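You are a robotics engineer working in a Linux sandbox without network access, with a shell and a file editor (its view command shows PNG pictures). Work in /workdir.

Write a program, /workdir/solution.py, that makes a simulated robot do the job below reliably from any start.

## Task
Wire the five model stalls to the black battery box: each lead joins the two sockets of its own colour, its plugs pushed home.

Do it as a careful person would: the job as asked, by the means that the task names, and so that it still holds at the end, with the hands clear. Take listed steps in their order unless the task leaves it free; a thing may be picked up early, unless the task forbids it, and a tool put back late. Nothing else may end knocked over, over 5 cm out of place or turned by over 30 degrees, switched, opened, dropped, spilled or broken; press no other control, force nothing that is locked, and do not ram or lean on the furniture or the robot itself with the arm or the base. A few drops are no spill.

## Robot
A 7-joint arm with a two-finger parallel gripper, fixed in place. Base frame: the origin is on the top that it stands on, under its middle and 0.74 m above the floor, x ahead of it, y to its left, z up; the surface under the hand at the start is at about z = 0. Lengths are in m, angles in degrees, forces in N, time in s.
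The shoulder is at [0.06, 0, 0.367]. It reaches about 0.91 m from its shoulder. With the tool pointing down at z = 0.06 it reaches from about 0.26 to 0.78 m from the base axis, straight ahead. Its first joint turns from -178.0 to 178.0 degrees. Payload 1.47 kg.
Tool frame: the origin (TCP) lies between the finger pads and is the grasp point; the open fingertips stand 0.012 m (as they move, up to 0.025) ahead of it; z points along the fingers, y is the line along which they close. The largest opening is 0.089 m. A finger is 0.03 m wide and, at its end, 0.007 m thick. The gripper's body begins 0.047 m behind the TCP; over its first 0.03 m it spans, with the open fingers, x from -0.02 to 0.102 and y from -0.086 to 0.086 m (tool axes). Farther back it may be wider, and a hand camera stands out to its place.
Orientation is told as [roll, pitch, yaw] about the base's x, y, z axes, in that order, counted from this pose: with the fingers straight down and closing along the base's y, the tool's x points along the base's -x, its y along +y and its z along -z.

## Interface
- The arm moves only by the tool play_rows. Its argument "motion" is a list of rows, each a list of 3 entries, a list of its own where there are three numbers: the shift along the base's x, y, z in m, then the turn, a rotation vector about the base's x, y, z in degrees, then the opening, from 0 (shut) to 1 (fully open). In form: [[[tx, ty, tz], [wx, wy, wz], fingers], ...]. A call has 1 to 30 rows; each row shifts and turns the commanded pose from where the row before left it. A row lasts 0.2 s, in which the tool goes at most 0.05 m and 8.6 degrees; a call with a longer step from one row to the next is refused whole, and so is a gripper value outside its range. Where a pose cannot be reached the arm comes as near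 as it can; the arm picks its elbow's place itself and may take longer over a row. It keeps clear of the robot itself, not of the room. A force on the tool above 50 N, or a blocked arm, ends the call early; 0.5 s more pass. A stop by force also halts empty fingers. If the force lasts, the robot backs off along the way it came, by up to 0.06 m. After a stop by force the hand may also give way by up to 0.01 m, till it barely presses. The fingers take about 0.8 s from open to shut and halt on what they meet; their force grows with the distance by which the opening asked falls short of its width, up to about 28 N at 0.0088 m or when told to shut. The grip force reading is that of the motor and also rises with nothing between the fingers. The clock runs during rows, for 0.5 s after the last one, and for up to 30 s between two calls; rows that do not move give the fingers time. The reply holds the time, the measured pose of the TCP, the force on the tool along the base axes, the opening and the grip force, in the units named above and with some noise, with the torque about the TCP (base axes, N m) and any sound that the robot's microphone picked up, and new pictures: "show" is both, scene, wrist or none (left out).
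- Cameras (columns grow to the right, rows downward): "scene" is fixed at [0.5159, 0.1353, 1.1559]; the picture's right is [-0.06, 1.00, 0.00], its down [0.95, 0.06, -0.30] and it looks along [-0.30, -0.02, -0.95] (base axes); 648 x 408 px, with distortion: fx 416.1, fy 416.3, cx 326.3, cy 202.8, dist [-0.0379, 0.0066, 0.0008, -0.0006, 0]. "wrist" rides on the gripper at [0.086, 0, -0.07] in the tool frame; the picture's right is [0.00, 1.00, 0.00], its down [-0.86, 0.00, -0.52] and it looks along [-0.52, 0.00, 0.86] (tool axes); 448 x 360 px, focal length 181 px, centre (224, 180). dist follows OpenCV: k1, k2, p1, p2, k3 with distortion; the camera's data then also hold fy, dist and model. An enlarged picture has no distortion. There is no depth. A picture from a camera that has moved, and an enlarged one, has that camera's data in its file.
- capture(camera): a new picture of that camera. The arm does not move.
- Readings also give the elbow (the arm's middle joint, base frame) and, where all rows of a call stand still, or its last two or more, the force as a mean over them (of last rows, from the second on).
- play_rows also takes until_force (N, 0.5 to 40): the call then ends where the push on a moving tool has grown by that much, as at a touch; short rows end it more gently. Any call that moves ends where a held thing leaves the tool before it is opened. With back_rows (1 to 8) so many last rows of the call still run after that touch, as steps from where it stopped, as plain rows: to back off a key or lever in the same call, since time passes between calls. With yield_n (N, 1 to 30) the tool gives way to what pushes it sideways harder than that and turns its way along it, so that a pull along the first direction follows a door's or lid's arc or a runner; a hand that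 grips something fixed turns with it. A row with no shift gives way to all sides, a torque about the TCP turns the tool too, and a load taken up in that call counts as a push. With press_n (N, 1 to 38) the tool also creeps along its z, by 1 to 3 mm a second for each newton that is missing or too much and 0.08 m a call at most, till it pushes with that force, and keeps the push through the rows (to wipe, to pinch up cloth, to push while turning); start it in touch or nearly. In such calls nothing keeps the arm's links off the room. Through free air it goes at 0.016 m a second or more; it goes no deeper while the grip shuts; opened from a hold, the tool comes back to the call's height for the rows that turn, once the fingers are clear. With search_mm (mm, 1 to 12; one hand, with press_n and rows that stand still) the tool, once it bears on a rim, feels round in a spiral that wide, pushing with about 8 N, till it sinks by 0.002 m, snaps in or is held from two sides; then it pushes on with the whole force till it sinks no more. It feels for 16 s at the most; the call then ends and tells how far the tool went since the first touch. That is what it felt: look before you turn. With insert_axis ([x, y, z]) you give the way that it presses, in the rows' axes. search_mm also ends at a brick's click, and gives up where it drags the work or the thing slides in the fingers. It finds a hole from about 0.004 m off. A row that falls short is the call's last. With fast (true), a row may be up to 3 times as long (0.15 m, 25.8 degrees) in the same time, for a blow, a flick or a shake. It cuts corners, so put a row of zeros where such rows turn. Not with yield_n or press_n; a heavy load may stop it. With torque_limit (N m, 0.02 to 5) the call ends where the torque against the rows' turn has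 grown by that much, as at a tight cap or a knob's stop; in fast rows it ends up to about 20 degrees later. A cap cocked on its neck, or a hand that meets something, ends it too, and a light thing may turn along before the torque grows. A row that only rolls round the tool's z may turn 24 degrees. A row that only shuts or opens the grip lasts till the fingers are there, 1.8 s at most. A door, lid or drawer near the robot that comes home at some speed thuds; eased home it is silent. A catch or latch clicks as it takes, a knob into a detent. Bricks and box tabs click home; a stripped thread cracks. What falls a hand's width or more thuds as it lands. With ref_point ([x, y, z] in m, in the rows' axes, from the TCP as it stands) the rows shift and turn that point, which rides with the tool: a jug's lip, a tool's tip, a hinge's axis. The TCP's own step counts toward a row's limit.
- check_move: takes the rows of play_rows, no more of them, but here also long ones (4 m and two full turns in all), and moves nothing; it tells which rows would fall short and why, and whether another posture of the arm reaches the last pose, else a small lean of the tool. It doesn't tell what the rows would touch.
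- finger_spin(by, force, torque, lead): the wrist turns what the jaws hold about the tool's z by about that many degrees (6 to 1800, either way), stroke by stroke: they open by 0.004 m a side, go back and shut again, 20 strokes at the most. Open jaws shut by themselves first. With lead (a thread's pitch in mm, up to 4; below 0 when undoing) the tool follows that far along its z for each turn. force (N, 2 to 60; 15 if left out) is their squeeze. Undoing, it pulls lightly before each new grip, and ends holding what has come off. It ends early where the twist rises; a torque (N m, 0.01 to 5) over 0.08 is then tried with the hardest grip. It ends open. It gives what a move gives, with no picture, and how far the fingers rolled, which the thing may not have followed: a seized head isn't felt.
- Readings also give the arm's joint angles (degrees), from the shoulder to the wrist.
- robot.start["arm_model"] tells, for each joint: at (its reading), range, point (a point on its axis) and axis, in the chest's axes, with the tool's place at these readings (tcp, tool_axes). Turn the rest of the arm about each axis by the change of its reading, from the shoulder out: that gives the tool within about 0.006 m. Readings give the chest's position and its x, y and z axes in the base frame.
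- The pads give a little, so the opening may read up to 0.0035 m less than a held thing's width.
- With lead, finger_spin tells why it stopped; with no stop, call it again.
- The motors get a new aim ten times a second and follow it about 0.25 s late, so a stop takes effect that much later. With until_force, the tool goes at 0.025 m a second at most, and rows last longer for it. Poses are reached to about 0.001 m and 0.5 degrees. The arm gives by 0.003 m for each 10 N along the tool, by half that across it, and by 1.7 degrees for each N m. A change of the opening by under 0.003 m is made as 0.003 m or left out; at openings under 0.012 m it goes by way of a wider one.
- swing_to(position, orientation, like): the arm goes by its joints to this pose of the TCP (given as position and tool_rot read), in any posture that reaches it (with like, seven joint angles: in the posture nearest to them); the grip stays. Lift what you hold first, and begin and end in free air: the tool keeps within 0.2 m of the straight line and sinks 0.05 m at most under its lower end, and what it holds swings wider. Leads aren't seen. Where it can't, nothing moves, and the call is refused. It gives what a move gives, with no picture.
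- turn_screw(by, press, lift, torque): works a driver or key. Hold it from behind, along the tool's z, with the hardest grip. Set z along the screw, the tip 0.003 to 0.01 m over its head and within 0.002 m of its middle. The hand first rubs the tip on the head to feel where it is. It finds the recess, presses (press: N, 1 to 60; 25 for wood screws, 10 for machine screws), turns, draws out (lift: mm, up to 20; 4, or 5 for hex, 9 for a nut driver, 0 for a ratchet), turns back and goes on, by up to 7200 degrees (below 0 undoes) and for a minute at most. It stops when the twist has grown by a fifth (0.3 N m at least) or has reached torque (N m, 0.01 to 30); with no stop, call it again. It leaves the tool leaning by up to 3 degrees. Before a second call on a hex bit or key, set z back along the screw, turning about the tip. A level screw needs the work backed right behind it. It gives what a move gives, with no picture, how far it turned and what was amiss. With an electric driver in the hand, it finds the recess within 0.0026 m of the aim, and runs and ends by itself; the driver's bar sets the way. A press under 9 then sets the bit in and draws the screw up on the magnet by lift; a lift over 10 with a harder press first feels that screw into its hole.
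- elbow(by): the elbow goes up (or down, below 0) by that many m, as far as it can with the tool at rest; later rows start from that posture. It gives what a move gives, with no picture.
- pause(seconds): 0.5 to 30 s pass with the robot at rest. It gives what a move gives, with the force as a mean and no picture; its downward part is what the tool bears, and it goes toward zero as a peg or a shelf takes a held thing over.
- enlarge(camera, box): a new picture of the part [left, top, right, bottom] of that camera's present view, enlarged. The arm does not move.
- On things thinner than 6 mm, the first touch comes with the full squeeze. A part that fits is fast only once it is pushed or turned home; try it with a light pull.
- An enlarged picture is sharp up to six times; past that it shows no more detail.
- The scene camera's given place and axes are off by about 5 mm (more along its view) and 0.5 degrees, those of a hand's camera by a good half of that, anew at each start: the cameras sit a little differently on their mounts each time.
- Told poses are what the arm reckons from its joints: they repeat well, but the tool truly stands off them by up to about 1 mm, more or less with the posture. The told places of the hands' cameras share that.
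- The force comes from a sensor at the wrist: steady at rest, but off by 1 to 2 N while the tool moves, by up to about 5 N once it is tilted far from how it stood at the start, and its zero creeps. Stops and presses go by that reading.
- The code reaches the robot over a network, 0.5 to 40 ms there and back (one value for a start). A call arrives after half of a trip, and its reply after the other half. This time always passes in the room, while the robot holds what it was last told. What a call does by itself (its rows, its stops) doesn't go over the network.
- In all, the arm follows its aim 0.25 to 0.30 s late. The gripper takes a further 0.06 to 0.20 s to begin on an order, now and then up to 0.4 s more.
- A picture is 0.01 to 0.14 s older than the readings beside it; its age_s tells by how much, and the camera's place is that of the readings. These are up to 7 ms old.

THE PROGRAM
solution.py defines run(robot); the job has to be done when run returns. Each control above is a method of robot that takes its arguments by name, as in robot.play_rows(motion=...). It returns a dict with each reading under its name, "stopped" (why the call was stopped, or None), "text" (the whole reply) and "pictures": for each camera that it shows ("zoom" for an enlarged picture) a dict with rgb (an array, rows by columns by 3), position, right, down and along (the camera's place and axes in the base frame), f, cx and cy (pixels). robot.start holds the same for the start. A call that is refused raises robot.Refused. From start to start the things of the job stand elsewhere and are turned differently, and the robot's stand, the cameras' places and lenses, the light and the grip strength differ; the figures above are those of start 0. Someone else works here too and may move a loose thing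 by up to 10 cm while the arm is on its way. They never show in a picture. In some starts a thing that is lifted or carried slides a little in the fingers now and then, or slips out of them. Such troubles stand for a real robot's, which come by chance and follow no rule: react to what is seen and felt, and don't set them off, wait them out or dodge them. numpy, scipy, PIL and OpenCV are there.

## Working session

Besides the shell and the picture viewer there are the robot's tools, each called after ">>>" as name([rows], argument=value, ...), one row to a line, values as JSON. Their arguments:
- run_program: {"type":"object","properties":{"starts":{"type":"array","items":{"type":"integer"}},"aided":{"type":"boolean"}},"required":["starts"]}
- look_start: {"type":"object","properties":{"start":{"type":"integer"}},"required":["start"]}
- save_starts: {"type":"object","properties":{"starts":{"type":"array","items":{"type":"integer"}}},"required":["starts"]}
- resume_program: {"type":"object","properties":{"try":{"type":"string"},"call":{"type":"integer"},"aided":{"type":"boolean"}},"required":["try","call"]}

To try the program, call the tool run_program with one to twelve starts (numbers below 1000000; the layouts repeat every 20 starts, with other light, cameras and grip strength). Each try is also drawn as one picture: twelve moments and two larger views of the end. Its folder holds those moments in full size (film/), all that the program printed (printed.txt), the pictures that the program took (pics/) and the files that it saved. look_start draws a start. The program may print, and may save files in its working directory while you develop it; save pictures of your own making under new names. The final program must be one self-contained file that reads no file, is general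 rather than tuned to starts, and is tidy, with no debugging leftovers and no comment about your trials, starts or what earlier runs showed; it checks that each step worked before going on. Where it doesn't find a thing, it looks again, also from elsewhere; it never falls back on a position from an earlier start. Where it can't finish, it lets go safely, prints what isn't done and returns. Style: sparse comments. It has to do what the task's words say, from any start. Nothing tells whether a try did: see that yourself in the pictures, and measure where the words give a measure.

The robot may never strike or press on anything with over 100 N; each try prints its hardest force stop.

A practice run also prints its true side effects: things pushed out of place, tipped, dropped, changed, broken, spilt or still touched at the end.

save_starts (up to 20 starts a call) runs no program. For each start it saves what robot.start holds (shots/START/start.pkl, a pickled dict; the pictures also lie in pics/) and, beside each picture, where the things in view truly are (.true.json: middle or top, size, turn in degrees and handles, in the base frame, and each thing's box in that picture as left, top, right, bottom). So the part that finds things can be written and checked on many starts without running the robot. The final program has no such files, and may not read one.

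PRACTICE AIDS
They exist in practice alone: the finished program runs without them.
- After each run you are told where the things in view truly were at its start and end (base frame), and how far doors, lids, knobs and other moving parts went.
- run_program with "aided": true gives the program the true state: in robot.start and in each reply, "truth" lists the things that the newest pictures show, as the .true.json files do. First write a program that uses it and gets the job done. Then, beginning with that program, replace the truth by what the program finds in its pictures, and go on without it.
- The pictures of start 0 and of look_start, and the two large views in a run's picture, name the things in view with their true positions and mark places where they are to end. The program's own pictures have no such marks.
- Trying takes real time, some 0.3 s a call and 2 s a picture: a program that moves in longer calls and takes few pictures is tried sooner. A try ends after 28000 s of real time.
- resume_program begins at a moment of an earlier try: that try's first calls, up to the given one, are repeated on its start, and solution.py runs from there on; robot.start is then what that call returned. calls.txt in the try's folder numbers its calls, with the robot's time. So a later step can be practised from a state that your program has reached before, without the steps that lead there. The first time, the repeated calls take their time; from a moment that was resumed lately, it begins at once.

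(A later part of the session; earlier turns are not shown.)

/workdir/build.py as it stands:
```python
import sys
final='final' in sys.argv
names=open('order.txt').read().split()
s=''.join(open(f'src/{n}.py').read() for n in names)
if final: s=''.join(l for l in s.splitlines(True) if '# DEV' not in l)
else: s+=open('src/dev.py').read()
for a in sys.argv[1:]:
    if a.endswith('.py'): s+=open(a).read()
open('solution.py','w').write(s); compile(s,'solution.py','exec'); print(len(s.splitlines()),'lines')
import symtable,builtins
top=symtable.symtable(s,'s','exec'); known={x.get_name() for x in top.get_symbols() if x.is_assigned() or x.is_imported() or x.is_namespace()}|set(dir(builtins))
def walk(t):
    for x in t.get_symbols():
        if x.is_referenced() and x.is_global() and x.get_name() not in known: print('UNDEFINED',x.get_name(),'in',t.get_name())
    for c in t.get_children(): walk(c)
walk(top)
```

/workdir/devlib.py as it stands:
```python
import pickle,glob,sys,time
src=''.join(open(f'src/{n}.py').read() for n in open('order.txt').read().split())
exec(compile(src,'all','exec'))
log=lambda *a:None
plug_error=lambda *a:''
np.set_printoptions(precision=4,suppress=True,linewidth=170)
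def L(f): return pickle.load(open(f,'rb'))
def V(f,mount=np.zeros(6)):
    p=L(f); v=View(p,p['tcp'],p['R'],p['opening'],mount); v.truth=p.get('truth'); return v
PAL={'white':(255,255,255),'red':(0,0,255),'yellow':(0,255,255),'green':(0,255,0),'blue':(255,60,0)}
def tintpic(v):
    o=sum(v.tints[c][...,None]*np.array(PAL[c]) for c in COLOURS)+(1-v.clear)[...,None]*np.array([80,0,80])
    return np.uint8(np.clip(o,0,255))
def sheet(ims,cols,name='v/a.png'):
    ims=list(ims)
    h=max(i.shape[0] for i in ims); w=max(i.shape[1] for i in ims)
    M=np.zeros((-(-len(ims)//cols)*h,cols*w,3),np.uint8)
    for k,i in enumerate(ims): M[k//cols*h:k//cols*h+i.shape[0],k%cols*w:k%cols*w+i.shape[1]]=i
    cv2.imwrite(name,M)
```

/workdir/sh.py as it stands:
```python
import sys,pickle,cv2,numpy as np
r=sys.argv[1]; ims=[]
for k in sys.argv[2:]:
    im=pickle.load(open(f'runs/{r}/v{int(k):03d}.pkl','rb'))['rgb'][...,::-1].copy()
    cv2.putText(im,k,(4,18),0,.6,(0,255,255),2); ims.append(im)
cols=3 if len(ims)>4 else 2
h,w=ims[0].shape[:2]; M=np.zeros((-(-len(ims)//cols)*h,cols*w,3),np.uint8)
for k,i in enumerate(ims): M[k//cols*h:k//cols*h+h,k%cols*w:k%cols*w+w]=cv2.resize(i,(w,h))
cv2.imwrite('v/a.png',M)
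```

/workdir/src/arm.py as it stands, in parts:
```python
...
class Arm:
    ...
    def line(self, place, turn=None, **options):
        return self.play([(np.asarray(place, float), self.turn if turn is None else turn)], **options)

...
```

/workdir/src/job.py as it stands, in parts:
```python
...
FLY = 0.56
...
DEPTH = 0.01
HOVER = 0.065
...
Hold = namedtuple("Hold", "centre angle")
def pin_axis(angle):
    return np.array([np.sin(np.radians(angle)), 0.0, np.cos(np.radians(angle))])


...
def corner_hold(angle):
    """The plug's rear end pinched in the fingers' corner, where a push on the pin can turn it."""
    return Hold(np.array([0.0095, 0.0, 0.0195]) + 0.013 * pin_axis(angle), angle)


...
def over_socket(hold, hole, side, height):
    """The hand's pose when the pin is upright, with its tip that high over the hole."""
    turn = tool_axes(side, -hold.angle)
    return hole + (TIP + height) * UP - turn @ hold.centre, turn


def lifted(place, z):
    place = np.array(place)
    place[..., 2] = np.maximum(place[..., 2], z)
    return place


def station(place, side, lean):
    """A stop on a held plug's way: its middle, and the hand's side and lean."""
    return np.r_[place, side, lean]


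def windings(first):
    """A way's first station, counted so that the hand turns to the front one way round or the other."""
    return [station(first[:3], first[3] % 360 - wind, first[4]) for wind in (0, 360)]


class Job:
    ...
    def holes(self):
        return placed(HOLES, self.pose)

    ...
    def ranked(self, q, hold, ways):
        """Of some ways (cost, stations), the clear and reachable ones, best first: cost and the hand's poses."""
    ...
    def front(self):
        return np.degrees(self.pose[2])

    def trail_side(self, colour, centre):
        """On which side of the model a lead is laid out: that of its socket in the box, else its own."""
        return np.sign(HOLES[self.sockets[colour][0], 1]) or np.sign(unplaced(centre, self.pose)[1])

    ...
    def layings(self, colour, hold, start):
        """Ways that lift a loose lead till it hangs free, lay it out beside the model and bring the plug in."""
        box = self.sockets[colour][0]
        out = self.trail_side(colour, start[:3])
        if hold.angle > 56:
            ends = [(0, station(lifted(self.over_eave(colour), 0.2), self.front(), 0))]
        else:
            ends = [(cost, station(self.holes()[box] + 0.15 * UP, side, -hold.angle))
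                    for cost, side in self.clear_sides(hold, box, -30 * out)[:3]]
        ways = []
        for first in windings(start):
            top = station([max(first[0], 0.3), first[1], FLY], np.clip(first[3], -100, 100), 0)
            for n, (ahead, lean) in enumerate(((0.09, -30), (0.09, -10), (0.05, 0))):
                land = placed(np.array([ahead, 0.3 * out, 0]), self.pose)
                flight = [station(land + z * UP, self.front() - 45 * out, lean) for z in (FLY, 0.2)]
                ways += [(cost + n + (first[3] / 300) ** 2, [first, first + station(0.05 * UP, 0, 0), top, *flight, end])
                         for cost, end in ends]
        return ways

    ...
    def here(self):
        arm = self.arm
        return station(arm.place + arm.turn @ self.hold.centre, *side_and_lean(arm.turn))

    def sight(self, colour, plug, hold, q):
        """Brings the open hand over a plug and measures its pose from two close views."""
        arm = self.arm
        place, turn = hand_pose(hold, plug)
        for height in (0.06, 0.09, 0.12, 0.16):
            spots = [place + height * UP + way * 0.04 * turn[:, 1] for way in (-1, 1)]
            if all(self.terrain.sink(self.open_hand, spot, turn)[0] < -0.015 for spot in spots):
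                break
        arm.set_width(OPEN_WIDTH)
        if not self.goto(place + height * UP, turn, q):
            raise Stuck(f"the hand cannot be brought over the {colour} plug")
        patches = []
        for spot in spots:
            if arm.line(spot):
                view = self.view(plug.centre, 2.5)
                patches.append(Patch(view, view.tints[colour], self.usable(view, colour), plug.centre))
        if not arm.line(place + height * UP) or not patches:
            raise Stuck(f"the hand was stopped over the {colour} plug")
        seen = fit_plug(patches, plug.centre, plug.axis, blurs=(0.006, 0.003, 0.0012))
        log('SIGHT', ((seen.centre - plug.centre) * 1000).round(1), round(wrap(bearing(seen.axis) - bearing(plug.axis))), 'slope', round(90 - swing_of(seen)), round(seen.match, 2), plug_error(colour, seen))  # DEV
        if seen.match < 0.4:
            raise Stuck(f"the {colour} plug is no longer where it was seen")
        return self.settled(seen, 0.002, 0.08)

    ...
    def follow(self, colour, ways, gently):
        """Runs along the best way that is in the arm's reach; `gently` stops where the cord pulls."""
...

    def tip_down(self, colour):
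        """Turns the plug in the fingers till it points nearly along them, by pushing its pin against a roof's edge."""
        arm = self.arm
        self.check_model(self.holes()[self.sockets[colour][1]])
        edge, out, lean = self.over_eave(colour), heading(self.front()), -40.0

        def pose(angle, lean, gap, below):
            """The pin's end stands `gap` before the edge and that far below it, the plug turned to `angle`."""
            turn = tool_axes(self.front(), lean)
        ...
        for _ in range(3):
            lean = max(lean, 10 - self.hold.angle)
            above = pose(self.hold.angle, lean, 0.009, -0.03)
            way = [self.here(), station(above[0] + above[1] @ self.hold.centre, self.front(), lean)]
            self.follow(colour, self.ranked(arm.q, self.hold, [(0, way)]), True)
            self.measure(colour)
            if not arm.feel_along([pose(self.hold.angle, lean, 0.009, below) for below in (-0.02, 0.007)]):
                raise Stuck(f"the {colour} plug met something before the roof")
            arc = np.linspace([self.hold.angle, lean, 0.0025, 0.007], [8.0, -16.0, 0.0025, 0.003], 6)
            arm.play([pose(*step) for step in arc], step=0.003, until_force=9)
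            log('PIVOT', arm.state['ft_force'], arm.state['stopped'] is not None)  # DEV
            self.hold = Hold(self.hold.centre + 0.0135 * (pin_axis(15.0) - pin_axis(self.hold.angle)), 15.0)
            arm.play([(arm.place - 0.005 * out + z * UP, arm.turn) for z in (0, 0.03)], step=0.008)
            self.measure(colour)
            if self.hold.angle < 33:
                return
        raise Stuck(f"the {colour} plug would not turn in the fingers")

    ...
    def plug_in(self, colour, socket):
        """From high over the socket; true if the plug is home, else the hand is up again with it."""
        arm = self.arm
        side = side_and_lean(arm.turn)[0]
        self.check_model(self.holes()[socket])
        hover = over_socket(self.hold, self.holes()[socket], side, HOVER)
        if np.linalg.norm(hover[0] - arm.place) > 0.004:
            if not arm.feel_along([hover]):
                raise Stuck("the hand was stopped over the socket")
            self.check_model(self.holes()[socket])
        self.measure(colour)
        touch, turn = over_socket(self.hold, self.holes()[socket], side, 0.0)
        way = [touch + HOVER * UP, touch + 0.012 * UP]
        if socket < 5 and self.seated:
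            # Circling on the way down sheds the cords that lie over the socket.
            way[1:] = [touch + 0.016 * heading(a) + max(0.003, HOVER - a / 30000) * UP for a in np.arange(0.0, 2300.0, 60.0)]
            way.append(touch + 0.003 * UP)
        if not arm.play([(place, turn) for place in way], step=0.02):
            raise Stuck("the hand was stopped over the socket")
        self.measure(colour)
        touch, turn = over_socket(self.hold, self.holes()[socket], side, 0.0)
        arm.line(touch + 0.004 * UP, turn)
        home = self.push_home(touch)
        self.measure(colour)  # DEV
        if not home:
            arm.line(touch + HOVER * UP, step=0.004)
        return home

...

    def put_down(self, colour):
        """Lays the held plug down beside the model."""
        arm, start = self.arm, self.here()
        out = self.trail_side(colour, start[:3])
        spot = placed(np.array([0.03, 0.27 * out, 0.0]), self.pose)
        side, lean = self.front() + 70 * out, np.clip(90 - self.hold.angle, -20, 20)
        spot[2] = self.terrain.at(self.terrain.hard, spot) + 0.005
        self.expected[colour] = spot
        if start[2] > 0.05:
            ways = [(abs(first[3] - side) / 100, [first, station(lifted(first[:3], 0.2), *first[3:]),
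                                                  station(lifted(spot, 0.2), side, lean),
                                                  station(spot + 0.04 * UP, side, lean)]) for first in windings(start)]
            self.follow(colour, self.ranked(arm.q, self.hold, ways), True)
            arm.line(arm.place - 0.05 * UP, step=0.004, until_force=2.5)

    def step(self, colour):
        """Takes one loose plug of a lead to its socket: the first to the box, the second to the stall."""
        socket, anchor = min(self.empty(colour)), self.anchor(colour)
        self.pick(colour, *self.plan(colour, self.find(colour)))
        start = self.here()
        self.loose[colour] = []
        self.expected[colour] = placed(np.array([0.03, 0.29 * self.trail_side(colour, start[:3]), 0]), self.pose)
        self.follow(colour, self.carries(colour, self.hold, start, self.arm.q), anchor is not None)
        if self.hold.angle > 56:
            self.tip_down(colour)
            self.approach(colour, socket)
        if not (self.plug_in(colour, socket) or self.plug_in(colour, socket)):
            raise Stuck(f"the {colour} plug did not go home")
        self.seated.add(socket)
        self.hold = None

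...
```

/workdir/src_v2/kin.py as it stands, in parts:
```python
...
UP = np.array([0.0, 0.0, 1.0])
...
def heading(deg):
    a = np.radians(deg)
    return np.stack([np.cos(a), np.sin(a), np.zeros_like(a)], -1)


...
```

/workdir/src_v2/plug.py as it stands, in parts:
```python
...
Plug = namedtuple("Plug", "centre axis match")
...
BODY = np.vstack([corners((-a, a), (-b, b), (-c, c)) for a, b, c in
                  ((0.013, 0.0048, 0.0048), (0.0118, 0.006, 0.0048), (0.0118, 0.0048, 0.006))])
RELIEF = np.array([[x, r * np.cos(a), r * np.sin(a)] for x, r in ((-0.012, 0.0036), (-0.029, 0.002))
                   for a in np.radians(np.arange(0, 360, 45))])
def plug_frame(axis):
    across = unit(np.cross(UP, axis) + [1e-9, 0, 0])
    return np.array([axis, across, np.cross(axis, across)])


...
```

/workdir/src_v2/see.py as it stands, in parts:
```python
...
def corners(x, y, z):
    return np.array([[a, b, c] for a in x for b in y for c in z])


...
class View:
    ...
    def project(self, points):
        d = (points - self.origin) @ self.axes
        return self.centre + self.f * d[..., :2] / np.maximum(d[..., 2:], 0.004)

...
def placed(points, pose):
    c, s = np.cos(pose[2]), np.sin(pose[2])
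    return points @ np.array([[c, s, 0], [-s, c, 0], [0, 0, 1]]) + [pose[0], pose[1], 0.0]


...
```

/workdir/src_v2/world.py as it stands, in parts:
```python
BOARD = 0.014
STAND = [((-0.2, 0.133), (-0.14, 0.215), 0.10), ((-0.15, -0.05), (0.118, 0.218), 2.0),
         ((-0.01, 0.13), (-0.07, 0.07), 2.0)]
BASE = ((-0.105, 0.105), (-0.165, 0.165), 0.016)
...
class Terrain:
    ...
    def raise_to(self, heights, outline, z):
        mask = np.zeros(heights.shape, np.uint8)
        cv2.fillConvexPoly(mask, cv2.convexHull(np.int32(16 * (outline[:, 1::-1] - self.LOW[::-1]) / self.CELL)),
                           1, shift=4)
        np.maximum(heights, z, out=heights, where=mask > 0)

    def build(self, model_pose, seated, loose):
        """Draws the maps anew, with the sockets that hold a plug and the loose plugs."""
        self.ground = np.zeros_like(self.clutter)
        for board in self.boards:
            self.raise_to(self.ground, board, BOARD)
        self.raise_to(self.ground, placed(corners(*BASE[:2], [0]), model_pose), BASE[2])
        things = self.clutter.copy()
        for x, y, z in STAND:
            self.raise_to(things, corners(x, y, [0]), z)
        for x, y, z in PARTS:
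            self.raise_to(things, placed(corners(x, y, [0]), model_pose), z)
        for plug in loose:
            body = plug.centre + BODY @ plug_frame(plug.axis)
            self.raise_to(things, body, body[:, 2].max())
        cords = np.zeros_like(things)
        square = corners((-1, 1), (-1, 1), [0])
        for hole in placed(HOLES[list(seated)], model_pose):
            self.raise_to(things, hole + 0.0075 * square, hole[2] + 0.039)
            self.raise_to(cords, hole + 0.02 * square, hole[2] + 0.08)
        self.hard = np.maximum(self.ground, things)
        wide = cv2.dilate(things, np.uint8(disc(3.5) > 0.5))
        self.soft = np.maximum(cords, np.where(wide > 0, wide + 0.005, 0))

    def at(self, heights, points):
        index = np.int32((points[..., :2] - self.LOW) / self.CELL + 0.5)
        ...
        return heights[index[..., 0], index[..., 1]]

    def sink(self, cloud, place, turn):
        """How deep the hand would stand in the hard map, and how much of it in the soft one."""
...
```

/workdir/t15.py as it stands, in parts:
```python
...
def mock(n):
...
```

```bash
cd /workdir; grep -A22 -m1 "=====" runs/021_start0/log.txt | cut -c1-200; python3 sh.py 021_start0 12 13 14 15; echo; grep -n "=====\|STUCK\|ways\|HELD\|PLAN\|check\|PIVOT\|track\|contact\|push\|SIGHT\|grasp\|touch" runs/021_start12/log.txt | grep -A60 -m1 "===== blue" | cut -c1-190
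```

```text
===== white [3, 5] 32.5
  # 25 swing  38.1 [0.2318, 0.2085, 0.2697] [ 46 -38   5 160   3  58   2] 0.0887 [0.2, 0.0, -0.2]  
  # 26 play_  40.1 [0.176, 0.2648, 0.2695] [ 52 -34  14 156   9  57  13] 0.0887 [0.0, 0.1, -0.3]  
  # pic 10
  # 28 play_  42.5 [0.289, 0.152, 0.2701] [ 38 -37  -4 159  -3  58  -9] 0.0887 [0.0, 0.2, -0.1]  
  # pic 11
plugs white [(array([0.209, 0.206, 0.021]), -180, 2, 0.92, 'err[ 0.6 -0.2  1.4]mm 2deg'), (array([0.209, 0.164, 0.021]), -180, 1, 0.92, 'err[0.7 0.1 1.4]mm 1deg')]
grasp 30 [-180.   60.] -0.0005 0.162
ways 18 [(9.4, array([-30., -30.])), (9.5, array([-20., -30.]))] best 9.4
ways 18 [(0.9, array([-20., -30.])), (0.9, array([-30., -30.]))] best 0.9
PLAN [0.209 0.164 0.02 ] 30 [  14.   43.   10.  127.   16.   68. -169.] 1.3
  # 30 swing  47.1 [0.2278, 0.164, 0.2498] [   9    9   14  132   19   97 -164] 0.0887 [0.6, -0.2, -1.8]  
  # 31 play_  48.9 [0.2281, 0.1647, 0.0999] [  11   32   13  131   15   75 -167] 0.0239 [0.6, -0.3, -1.4]  
  # 32 play_  49.8 [0.2282, 0.1249, 0.0999] [   9   30    9  134   13   75 -170] 0.0239 [0.5, -0.1, -1.4]  
  # pic 12
  # 34 play_  51.8 [0.2285, 0.2033, 0.0995] [  14   34   15  128   18   75 -164] 0.0239 [0.4, -0.1, -1.6]  
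  # pic 13
  # 36 play_  52.8 [0.228, 0.1634, 0.1004] [  10   32   13  131   15   74 -167] 0.0239 [0.6, -0.2, -1.6]  
SIGHT [-0. -0.  0.] 0 slope 0 0.0 err[ 0.7  0.1 -0. ]mm 0deg
STUCK the white plug is no longer where it was seen
  # pic 14
  # 38 play_  53.9 [0.2278, 0.1635, 0.1003] [  10   32   13  131   15   75 -167] 0.0199 [0.6, -0.3, -1.6]  
  # 39 play_ {'until_force': 3.5} 57.2 [0.2889, 0.1635, 0.135] [  10   33   11  120   13   86 -166] 0.0199 [0.3, -0.1, -1.5]  

398:===== blue [0, 6] 317.6
405:grasp 30 [-176.   60.] -0.0005 0.017
406:ways 18 [] best inf
407:grasp 30 [-176.   60.] -0.0005 0.0
408:ways 18 [] best inf
409:grasp 36 [-176.   54.] -0.0006 0.015
410:ways 18 [] best inf
411:grasp 36 [-176.   54.] -0.0006 0.0
412:ways 18 [] best inf
413:grasp 42 [-176.   48.] -0.0006 0.014
414:ways 18 [] best inf
415:grasp 42 [-176.   48.] -0.0006 0.0
416:ways 18 [] best inf
417:grasp 90 [-176.    0.] -0.0014 0.011
418:ways 6 [(2.9, array([2., 0.])), (3.9, array([2., 0.]))] best 2.9
419:grasp 90 [-176.    0.] -0.0014 0.0
420:ways 6 [] best inf
421:grasp 100 [-176.  -10.] -0.0005 0.013
422:ways 6 [(2.9, array([2., 0.])), (3.9, array([2., 0.]))] best 2.9
423:grasp 100 [-176.  -10.] -0.0005 0.0
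424:ways 6 [] best inf
425:grasp 110 [-176.  -20.] 0.0003 0.02
426:ways 6 [(2.9, array([2., 0.])), (4.0, array([2., 0.]))] best 2.9
427:PLAN [0.15  0.475 0.02 ] 90 [  77.   36.   -0.  122.   -0.   22. -107.] 8.9
435:SIGHT [ 0.7  0.4 -0.7] 0 slope 1 0.89 err[ 2.  -0.6 -0.7]mm 1deg
439:touch True [ 0.3 -0.7  0.3]
442:  HELD blue [24.8  0.5 19.7] a 90.2 guess [22.5  0.  19.8] 90.0 lean -0.2 world [0.15, 0.475, 0.02] pic 80
443:ways 6 [(2.9, array([2., 0.])), (4.0, array([2., 0.]))] best 2.9
447:track [2, 3, 4, 5, 6, 7, 8, 9] 8 [ 0.1  0.3 -0.4] merr[-0.5  0.6] -0.5 at [0.233, 0.089]
448:ways 1 [(1.8, array([  2., -40.]))] best 1.8
454:  HELD blue [24.7  0.1 19.5] a 93.8 guess [24.8  0.  19.7] 90.2 lean -39.8 world [0.252, 0.026, 0.112] pic 82
458:PIVOT [-4.5, -0.6, 1.2] False
461:  HELD blue [15.1  0.3 32.5] a 14.8 guess [14.7  0.  33.4] 15.0 lean -15.8 world [0.275, 0.026, 0.118] pic 83
462:STUCK the arm finds no way with the blue plug
464:ways 2 [] best inf
465:STUCK2 the arm finds no way with the blue plug
470:===== blue [0, 6] 376.2
477:grasp 30 [-48.  60.] 1.9168 0.412
478:grasp 36 [-48.  54.] 1.8898 0.32
479:grasp 42 [-48.  48.] 1.8507 0.24
480:grasp 90 [-48.   0.] -0.0014 0.001
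481:ways 6 [(3.1, array([2., 0.])), (8.9, array([2., 0.]))] best 3.1
482:ways 6 [(2.5, array([2., 0.])), (3.5, array([2., 0.]))] best 2.5
483:grasp 100 [-48. -10.] 0.0205 0.405
484:grasp 110 [-48. -20.] 0.05 1.261
485:PLAN [ 0.3   -0.242  0.02 ] 90 [-27.  21.  -9. 155.  39.   5. -26.] 9.3
493:SIGHT [-1.3  0.7 -0.8] 0 slope 3 0.94 err[-1.5  2.3 -0.8]mm 23deg
497:touch True [-0.1  0.5  3.8]
500:  HELD blue [25.9  0.6 23.2] a 90.1 guess [22.5  0.  23.2] 90.0 lean -0.1 world [0.3, -0.243, 0.02] pic 90
501:ways 6 [(2.5, array([2., 0.])), (3.5, array([2., 0.]))] best 2.5
505:track [2, 3, 4, 5, 6, 7, 8, 9] 8 [-0.2  0.   0.7] merr[-0.8  0.6] -0.4 at [0.233, 0.089]
506:ways 1 [(1.6, array([  2., -40.]))] best 1.6
512:  HELD blue [26.5  0.3 22.6] a 93.0 guess [25.9  0.  23.2] 90.1 lean -40.0 world [0.253, 0.024, 0.113] pic 92
516:PIVOT [-4.2, 0.9, -0.4] False
519:  HELD blue [13.7 -0.2 34.7] a 15.9 guess [16.5  0.  36.3] 15.0 lean -15.9 world [0.273, 0.026, 0.119] pic 93
520:STUCK the arm finds no way with the blue plug
522:ways 2 [] best inf
523:STUCK2 the arm finds no way with the blue plug
528:===== blue [0, 6] 431.3
535:grasp 30 [138.  65.] 0.0428 14.893
536:grasp 30 [-98.  46.] -0.005 0.0
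```

View /workdir/v/a.png

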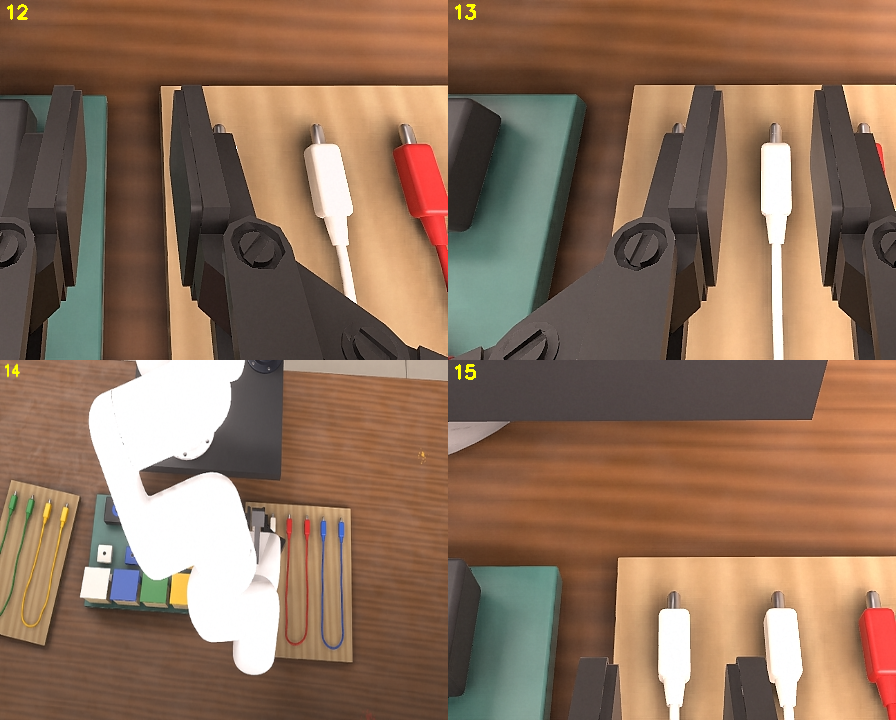

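```bash
cd /workdir && cat > ov.py <<'E'
exec(open('devlib.py').read())
import re
def mount_of(r):
    l=[x for x in open(f'runs/{r}/log.txt') if x.startswith('calibrate')][0]
    return np.array([float(x) for x in re.search(r'\[(.*?)\]',l).group(1).split()])[:6]
def tplugs(v,c=None):
    out=[]
    for t in v.truth or []:
        if t['name'].endswith(' plug') and (c is None or t['name'].startswith(c)):
            tilt=np.radians(t['tilt']); ax=-np.cos(tilt)*UP+np.sin(tilt)*heading(t['yaw']-90.)
            out.append(Plug(np.array(t['centre'])+.001*ax,ax,1))
    return out
def draw(im,v,p,col,k=1):
    for part in (BODY,RELIEF):
        px=(v.project(p.centre+part@plug_frame(p.axis))+.5)*k-.5
        cv2.polylines(im,[cv2.convexHull(np.int32(np.clip(px,-3000,3000)*16))],True,col,1,cv2.LINE_AA,4)
if __name__=='__main__':
    r=sys.argv[1]; ims=[]
    for n in sys.argv[2:]:
        v=V(f'runs/{r}/v{int(n):03d}.pkl',mount_of(r))
        for im in (v.rgb[...,::-1],tintpic(v)):
            im=cv2.resize(im[70:290,114:334],None,fx=2,fy=2,interpolation=cv2.INTER_CUBIC); v2=V(f'runs/{r}/v{int(n):03d}.pkl',mount_of(r)); v2.centre=v2.centre-[114,70]
            for p in tplugs(v): draw(im,v2,p,(255,0,255),2)
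            ims.append(im)
    sheet(ims,4)
E
python3 ov.py 021_start12 78 79 88 89; python3 - <<'E'
exec(open('/workdir/t15.py').read().split("def one")[0])
j=mock(12); h=Hold(np.array([.0151,0,.0325]),14.8)
for side in range(-90,151,30):
    p,t=over_socket(h,j.holes()[0],j.front()+side,-DEPTH); P=p+j.shut_hand@t.T; d=j.terrain.at(j.terrain.hard,P)-P[:,2]; k=d.argmax(); print(side,d[k].round(4),P[k],j.shut_hand[k])
E
```

```text
-90 1.8784 [ 0.1266 -0.0332  0.1216] [ 0.012   0.0406 -0.0355]
-60 1.8933 [ 0.1288 -0.0229  0.1067] [-0.013   0.035  -0.0135]
-30 1.8723 [ 0.13   -0.0676  0.1277] [-0.012   0.0616 -0.0355]
0 1.8142 [0.1268 0.0062 0.1858] [-0.056 -0.025 -0.084]
30 1.8735 [0.1305 0.0326 0.1265] [-0.0072 -0.0616 -0.0355]
60 1.8946 [ 0.1309 -0.0101  0.1054] [-0.0078 -0.035  -0.0135]
90 1.8784 [ 0.1309 -0.0042  0.1216] [ 0.012  -0.0353 -0.0355]
120 1.8893 [ 0.1303 -0.0253  0.1107] [ 0.013  -0.035  -0.0245]
150 1.8784 [ 0.13   -0.0557  0.1216] [ 0.012  -0.0511 -0.0355]
```

View /workdir/v/a.png

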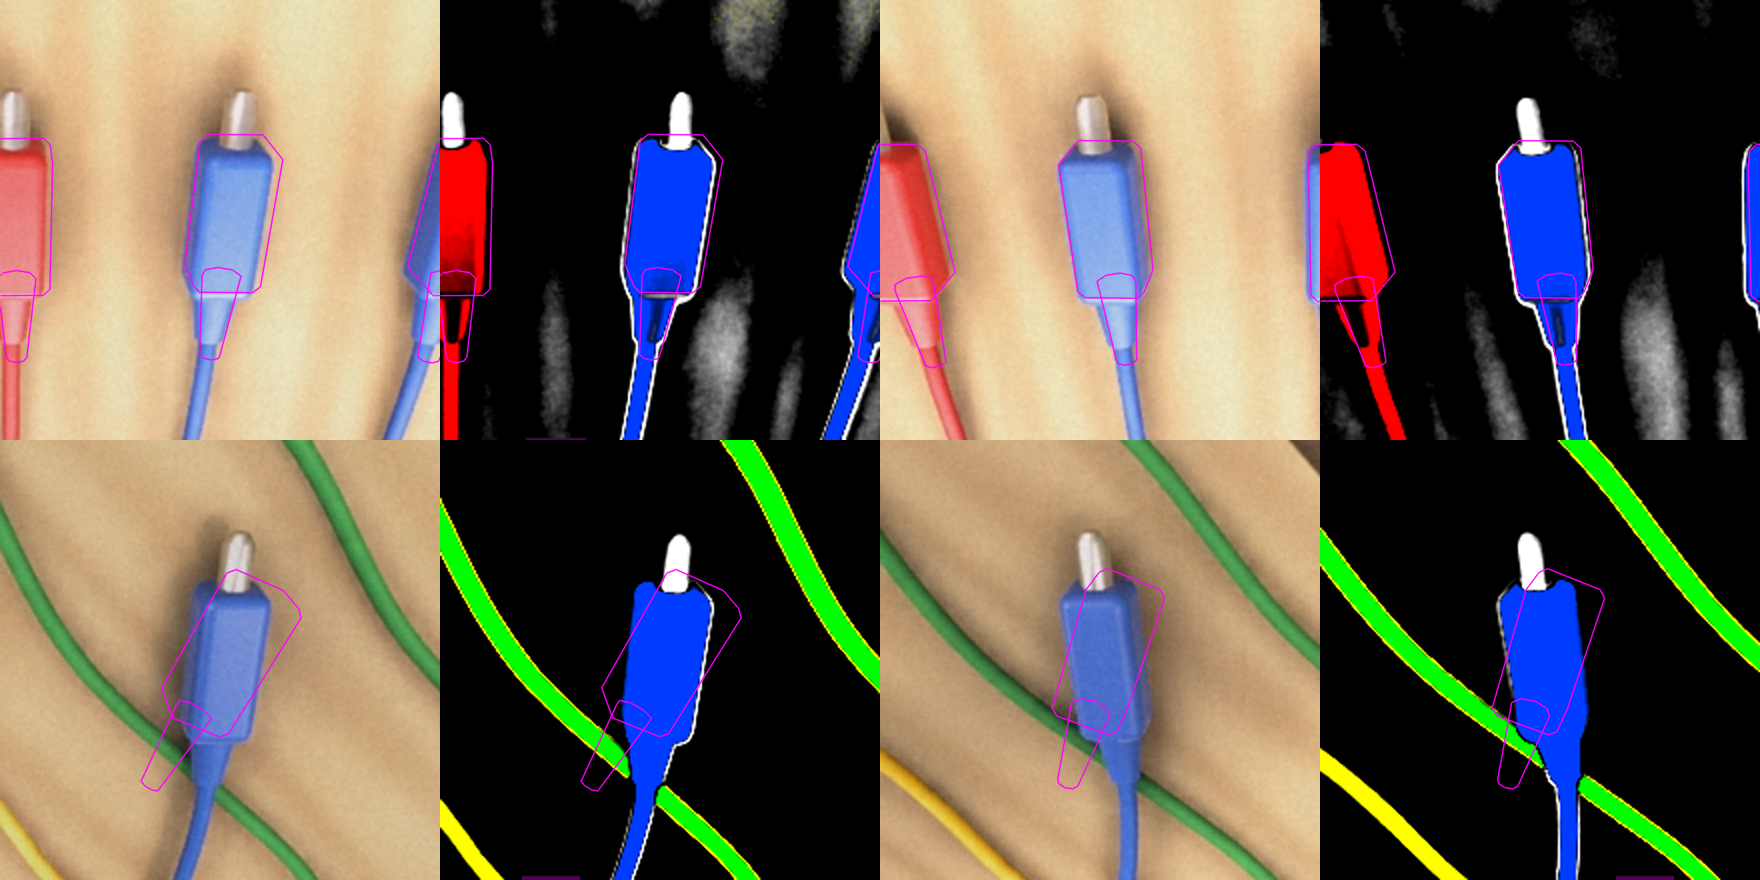

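```bash
cd /workdir && cat > ed.py <<'E'
import sys
def sub(f,*pairs):
    s=open(f'src/{f}.py').read()
    for a,b in zip(pairs[::2],pairs[1::2]):
        assert s.count(a)==1,(s.count(a),a[:70]); s=s.replace(a,b)
    open(f'src/{f}.py','w').write(s)
def between(f,a,b,new):
    s=open(f'src/{f}.py').read(); assert s.count(a)==1,(s.count(a),a); i=s.index(a); k=s.index(b,i+1) if b else len(s)
    open(f'src/{f}.py','w').write(s[:i]+new+s[k:])
E
python3 - <<'E'
exec(open('/workdir/ed.py').read())
sub('job',
'np.array([0.0095, 0.0, 0.0195])','np.array([0.008, 0.0, 0.0195])',
'''        for height in (0.06, 0.09, 0.12, 0.16):
            spots = [place + height * UP + way * 0.04 * turn[:, 1] for way in (-1, 1)]''',
'''        for height in (0.06, 0.09, 0.12, 0.16):
            back = (0.02 + height) * turn[:, 2] * [-0.6, -0.6, 0] * (hold.angle < 56)
            spots = [place + height * UP + back + way * 0.04 * turn[:, 1] for way in (-1, 1)]''',
'top = station([max(first[0], 0.3), first[1], FLY]','top = station([max(first[0], 0.3), np.clip(first[1], -0.38, 0.38), FLY]',
'def tip_down(self, colour):','def tip_down(self, colour, goal):',
'''[8.0, -16.0, 0.0025, 0.003], 6)''','''[goal - 7, -1 - goal, 0.0025, 0.003], 6)''',
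'(pin_axis(15.0) - pin_axis(self.hold.angle)), 15.0)','(pin_axis(goal) - pin_axis(self.hold.angle)), goal)',
'if self.hold.angle < 33:','if self.hold.angle < goal + 14:',
'self.tip_down(colour)','self.tip_down(colour, 15.0 if socket >= 5 else 28.0)',
'''            way[1:] = [touch + 0.016 * heading(a) + max(0.003, HOVER - a / 30000) * UP for a in np.arange(0.0, 2300.0, 60.0)]
''','''            turns = np.arange(0.0, 2300.0, 60.0)
            axis = touch + np.maximum(0.003, HOVER - turns / 30000)[:, None] * UP
            way[1:] = [next((p for p in middle + np.outer([0.016, 0.011, 0.006], heading(a))
                             if self.terrain.sink(self.shut_hand, p, turn)[0] < -0.001), middle)
                       for middle, a in zip(axis, turns)]
''')
between('job','    def put_down','    def step','''    def put_down(self, colour):
        """Lays the held plug down beside the model."""
        arm, start = self.arm, self.here()
        if start[2] < 0.05:
            return
        ways, out = [], self.trail_side(colour, start[:3])
        for n, (ahead, lean) in enumerate(((0.03, 20), (0.08, 20), (0.03, 0), (0.08, 0))):
            spot = placed(np.array([ahead, 0.28 * out, 0.0]), self.pose)
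            spot[2] = self.terrain.at(self.terrain.hard, spot) + 0.045
            hand = self.front() + 70 * out, min(lean, 90 - self.hold.angle)
            ways += [(n + abs(first[3] - hand[0]) / 100, [first, station(lifted(first[:3], 0.2), *first[3:]),
                                                         station(lifted(spot, 0.2), *hand), station(spot, *hand)])
                     for first in windings(start)]
        self.follow(colour, self.ranked(arm.q, self.hold, ways), True)
        arm.line(arm.place - 0.05 * UP, step=0.004, until_force=2.5)
        self.expected[colour] = arm.tcp * [1, 1, 0]

''')
sub('world','''STAND = [((-0.2, 0.133), (-0.14, 0.215), 0.10), ((-0.15, -0.05), (0.118, 0.218), 2.0),
         ((-0.01, 0.13), (-0.07, 0.07), 2.0)]''','''STAND = [(corners((-0.2, 0.133), (-0.14, 0.215), [0]), 0.10), (corners((-0.15, -0.05), (0.118, 0.218), [0]), 2.0),
         ([0.06, 0, 0] + 0.067 * heading(np.arange(0.0, 360.0, 20.0)), 2.0)]''',
'''        for x, y, z in STAND:
            self.raise_to(things, corners(x, y, [0]), z)''','''        for outline, z in STAND:
            self.raise_to(things, outline, z)''')
E
python3 build.py; OMP_NUM_THREADS=1 python3 t15.py | cut -d'|' -f1,6 | tr '\n' ';'
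```

```text
1338 lines
0 [ 0.23 -0.05  0.  ] | b:30/2.4 17.8 p0.0/0 s60 t1.1;1 [0.26 0.1  0.03] | b:30/1.8 8.7 p0.0/0 s62 t0.7;2 [0.28 0.1  0.  ] | b:30/1.7 8.3 p0.0/0 s60 t0.5;3 [0.31 0.   0.  ] | b:30/1.5 7.7 p0.0/0 s60 t0.4;4 [0.33 0.05 0.02] | b:30/1.4 6.8 p0.0/1 s61 t0.4;5 [ 0.23 -0.    0.  ] | b:30/2.4 13.1 p0.0/0 s60 t0.9;6 [ 0.26 -0.05  0.  ] | b:30/1.8 13.7 p0.0/0 s60 t0.8;7 [0.26 0.09 0.  ] | b:30/1.9 8.7 p0.0/0 s60 t0.8;8 [ 0.31 -0.01  0.  ] | b:30/1.5 7.8 p0.0/0 s60 t0.5;9 [0.33 0.05 0.  ] | b:30/1.4 6.9 p0.0/0 s60 t0.4;10 [0.23 0.05 0.  ] | b:30/2.5 10.2 p0.0/0 s60 t0.9;11 [ 0.25  0.09 -0.05] | b:30/2.2 9.7 p0.0/0 s57 t0.8;12 [0.23 0.09 0.03] | b:30/2.3 9.9 p0.0/0 s62 t0.8;13 [0.31 0.05 0.  ] | b:30/1.5 7.4 p0.0/0 s60 t0.4;14 [0.33 0.05 0.  ] | b:30/1.4 6.9 p0.0/0 s60 t0.4;15 [0.23 0.   0.  ] | b:30/2.4 13.0 p0.0/0 s60 t0.9;16 [0.26 0.1  0.  ] | b:30/2.1 9.3 p0.0/0 s60 t0.8;17 [0.28 0.1  0.  ] | b:30/1.7 8.3 p0.0/0 s60 t0.4;18 [0.31 0.   0.  ] | b:30/1.5 7.6 p0.0/0 s60 t0.4;19 [ 0.28 -0.05  0.  ] | b:30/1.6 11.0 p0.0/0 s60 t0.7;
```

>>> run_program(starts=[0,4,7,12], aided=true)

```text
start 0: the program ran to its end; ended at 1020 s after 645 calls; force stops 3, the hardest at 130 N; side effects: none; picture: runs/022_start0/film.png
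truly, at the start (base frame, m): red lead middle [0.331, 0.265, 0.016]; red plug middle [0.209, 0.286, 0.02], turned -90.0 degrees; red plug middle [0.209, 0.244, 0.02], turned -90.0 degrees; yellow lead middle [0.334, -0.32, 0.016]; yellow plug middle [0.217, -0.283, 0.02], turned -98.0 degrees; yellow plug middle [0.211, -0.324, 0.02], turned -98.0 degrees; green lead middle [0.323, -0.403, 0.016]; green plug middle [0.205, -0.366, 0.02], turned -98.0 degrees; green plug middle [0.2, -0.408, 0.02], turned -98.0 degrees; blue lead middle [0.331, 0.345, 0.016]; blue plug middle [0.209, 0.366, 0.02], turned -90.0 degrees; blue plug middle [0.209, 0.324, 0.02], turned -90.0 degrees; white lead middle [0.331, 0.185, 0.016]; white plug middle [0.209, 0.206, 0.02], turned -90.0 degrees; white plug middle [0.209, 0.164, 0.02], turned -90.0 degrees; wide lead board middle [0.305, 0.265, 0.007], turned -90.0 degrees
truly, at the end (base frame, m): red lead middle [0.198, 0.038, 0.045]; red plug middle [0.313, 0.0, 0.032], turned -151.0 degrees; red plug middle [0.209, -0.055, 0.057], turned 79.0 degrees; yellow lead middle [0.248, -0.115, 0.058]; yellow plug middle [0.288, 0.01, 0.043], turned 151.0 degrees; yellow plug middle [0.21, -0.107, 0.057], turned 113.0 degrees; green lead middle [0.243, 0.04, 0.069]; green plug middle [0.207, 0.049, 0.057], turned 81.0 degrees; green plug middle [0.29, -0.054, 0.042], turned 131.0 degrees; blue lead middle [0.226, -0.193, 0.056]; blue plug middle [0.291, -0.117, 0.043], turned -40.0 degrees; blue plug middle [0.211, -0.159, 0.057], turned 100.0 degrees; white lead middle [0.251, -0.069, 0.05]; white plug middle [0.292, -0.181, 0.042], turned 29.0 degrees; white plug middle [0.208, -0.003, 0.057], turned 68.0 degrees; model stall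 street middle [0.28, -0.054, 0.04], turned -89.0 degrees
the arm finds no way with the white plug
the hand was stopped over the socket
the arm finds no way with the red plug
the red plug lies out of the fingers' reach
the red plug lies out of the fingers' reach
seated 9

start 4: the program ran to its end; ended at 945 s after 587 calls; force stops 0; side effects: none; picture: runs/022_start4/film.png
truly, at the start (base frame, m): red lead middle [0.323, 0.366, 0.016]; red plug middle [0.2, 0.382, 0.02], turned -87.0 degrees; red plug middle [0.202, 0.34, 0.02], turned -87.0 degrees; yellow lead middle [0.284, -0.191, 0.016]; yellow plug middle [0.161, -0.186, 0.02], turned -82.0 degrees; yellow plug middle [0.166, -0.228, 0.02], turned -82.0 degrees; green lead middle [0.295, -0.275, 0.016]; green plug middle [0.172, -0.27, 0.02], turned -82.0 degrees; green plug middle [0.177, -0.311, 0.02], turned -82.0 degrees; blue lead middle [0.319, 0.446, 0.016]; blue plug middle [0.196, 0.462, 0.02], turned -87.0 degrees; blue plug middle [0.198, 0.42, 0.02], turned -87.0 degrees; white lead middle [0.326, 0.286, 0.016]; white plug middle [0.204, 0.302, 0.02], turned -87.0 degrees; white plug middle [0.206, 0.26, 0.02], turned -87.0 degrees; model stall street middle [0.332, 0.048, 0.04], turned -89.0 degrees
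truly, at the end (base frame, m): red lead middle [0.242, 0.138, 0.067]; red plug middle [0.339, 0.176, 0.042], turned 60.0 degrees; red plug middle [0.265, 0.044, 0.057], turned 80.0 degrees; yellow lead middle [0.309, 0.017, 0.056]; yellow plug middle [0.267, -0.007, 0.057], turned 122.0 degrees; yellow plug middle [0.342, 0.112, 0.043], turned -120.0 degrees; green lead middle [0.314, 0.138, 0.066]; green plug middle [0.345, 0.048, 0.042], turned 33.0 degrees; green plug middle [0.26, 0.148, 0.056], turned 81.0 degrees; blue lead middle [0.271, -0.169, 0.048]; blue plug middle [0.389, -0.324, 0.01], turned -49.0 degrees; blue plug middle [0.27, -0.059, 0.057], turned 102.0 degrees; white lead middle [0.317, 0.053, 0.06]; white plug middle [0.35, -0.08, 0.042], turned -149.0 degrees; white plug middle [0.263, 0.096, 0.056], turned 61.0 degrees; model stall street middle [0.335, 0.047, 0.04], turned -88.0 degrees
the fingers missed the white plug
the arm finds no way with the green plug
the blue plug lies out of the fingers' reach
the blue plug lies out of the fingers' reach
the blue plug lies out of the fingers' reach
seated 9

start 7: the program ran to its end; ended at 1258 s after 769 calls; force stops 2, the hardest at 98 N; side effects: none; picture: runs/022_start7/film.png
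truly, at the start (base frame, m): red lead middle [0.316, 0.407, 0.016]; red plug middle [0.193, 0.417, 0.02], turned -85.0 degrees; red plug middle [0.197, 0.376, 0.02], turned -85.0 degrees; yellow lead middle [0.323, -0.152, 0.016]; yellow plug middle [0.203, -0.123, 0.02], turned -94.0 degrees; yellow plug middle [0.2, -0.164, 0.02], turned -94.0 degrees; green lead middle [0.317, -0.236, 0.016]; green plug middle [0.198, -0.206, 0.02], turned -94.0 degrees; green plug middle [0.195, -0.248, 0.02], turned -94.0 degrees; blue lead middle [0.31, 0.486, 0.016]; blue plug middle [0.186, 0.497, 0.02], turned -85.0 degrees; blue plug middle [0.19, 0.455, 0.02], turned -85.0 degrees; white lead middle [0.323, 0.327, 0.016]; white plug middle [0.2, 0.338, 0.02], turned -85.0 degrees; white plug middle [0.203, 0.296, 0.02], turned -85.0 degrees; model stall street middle [0.265, 0.087, 0.04], turned -90.0 degrees
truly, at the end (base frame, m): red lead middle [0.176, 0.186, 0.057]; red plug middle [0.271, 0.222, 0.045], turned 55.0 degrees; red plug middle [0.196, 0.091, 0.056], turned 81.0 degrees; yellow lead middle [0.241, 0.066, 0.044]; yellow plug middle [0.198, 0.039, 0.056], turned 125.0 degrees; yellow plug middle [0.298, 0.204, 0.024], turned -112.0 degrees; green lead middle [0.247, 0.281, 0.044]; green plug middle [0.192, 0.195, 0.056], turned -11.0 degrees; green plug middle [0.344, 0.346, 0.02], turned -25.0 degrees; blue lead middle [0.207, -0.042, 0.059]; blue plug middle [0.278, 0.031, 0.045], turned 52.0 degrees; blue plug middle [0.201, -0.013, 0.058], turned 99.0 degrees; white lead middle [0.231, 0.045, 0.037]; white plug middle [0.308, -0.099, 0.006], turned -86.0 degrees; white plug middle [0.194, 0.143, 0.056], turned 68.0 degrees; model stall street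 middle [0.266, 0.094, 0.04], turned -88.0 degrees
the hand was stopped over the socket
the arm finds no way with the white plug
the white plug lies out of the fingers' reach
the white plug lies out of the fingers' reach
the hand was stopped over the socket
the arm finds no way with the yellow plug
the yellow plug lies out of the fingers' reach
the yellow plug lies out of the fingers' reach
the red plug did not go home
the arm finds no way with the red plug
the red plug lies out of the fingers' reach
the red plug lies out of the fingers' reach
the green plug did not go home
the green plug did not go home
the hand was stopped over the socket
seated 6

start 12: the program ran to its end; ended at 1165 s after 732 calls; force stops 0; side effects: blue lead is still touched; red lead is still touched; picture: runs/022_start12/film.png
truly, at the start (base frame, m): red lead middle [0.275, 0.424, 0.016]; red plug middle [0.153, 0.438, 0.02], turned -86.0 degrees; red plug middle [0.155, 0.396, 0.02], turned -87.0 degrees; yellow lead middle [0.286, -0.163, 0.016]; yellow plug middle [0.168, -0.129, 0.02], turned -96.0 degrees; yellow plug middle [0.163, -0.17, 0.02], turned -96.0 degrees; green lead middle [0.277, -0.246, 0.016]; green plug middle [0.158, -0.212, 0.02], turned -96.0 degrees; green plug middle [0.154, -0.254, 0.02], turned -96.0 degrees; blue lead middle [0.27, 0.504, 0.016]; blue plug middle [0.148, 0.518, 0.02], turned -86.0 degrees; blue plug middle [0.15, 0.476, 0.02], turned -87.0 degrees; white lead middle [0.28, 0.344, 0.016]; white plug middle [0.157, 0.358, 0.02], turned -86.0 degrees; white plug middle [0.16, 0.316, 0.02], turned -87.0 degrees; model stall street middle [0.233, 0.089, 0.04], turned -88.0 degrees
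truly, at the end (base frame, m): red lead middle [0.17, 0.214, 0.038]; red plug middle [0.256, 0.351, 0.022], turned 19.0 degrees; red plug middle [0.165, 0.086, 0.056], turned 78.0 degrees; yellow lead middle [0.218, 0.039, 0.054]; yellow plug middle [0.167, 0.034, 0.056], turned 125.0 degrees; yellow plug middle [0.242, 0.153, 0.042], turned -28.0 degrees; green lead middle [0.19, 0.168, 0.071]; green plug middle [0.161, 0.19, 0.056], turned 80.0 degrees; green plug middle [0.245, 0.089, 0.042], turned -136.0 degrees; blue lead middle [0.191, -0.035, 0.078]; blue plug middle [0.247, 0.026, 0.042], turned 51.0 degrees; blue plug middle [0.169, -0.018, 0.057], turned 102.0 degrees; white lead middle [0.209, 0.075, 0.045]; white plug middle [0.245, -0.085, 0.016], turned -99.0 degrees; white plug middle [0.163, 0.138, 0.057], turned 70.0 degrees; model stall street middle [0.235, 0.089, 0.04], turned -88.0 degrees
there is no room round the yellow plug
the arm finds no way with the white plug
the hand was stopped over the socket
the arm finds no way with the white plug
the fingers missed the white plug
the red plug did not go home
the fingers missed the red plug
the fingers missed the red plug
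seated 8
```

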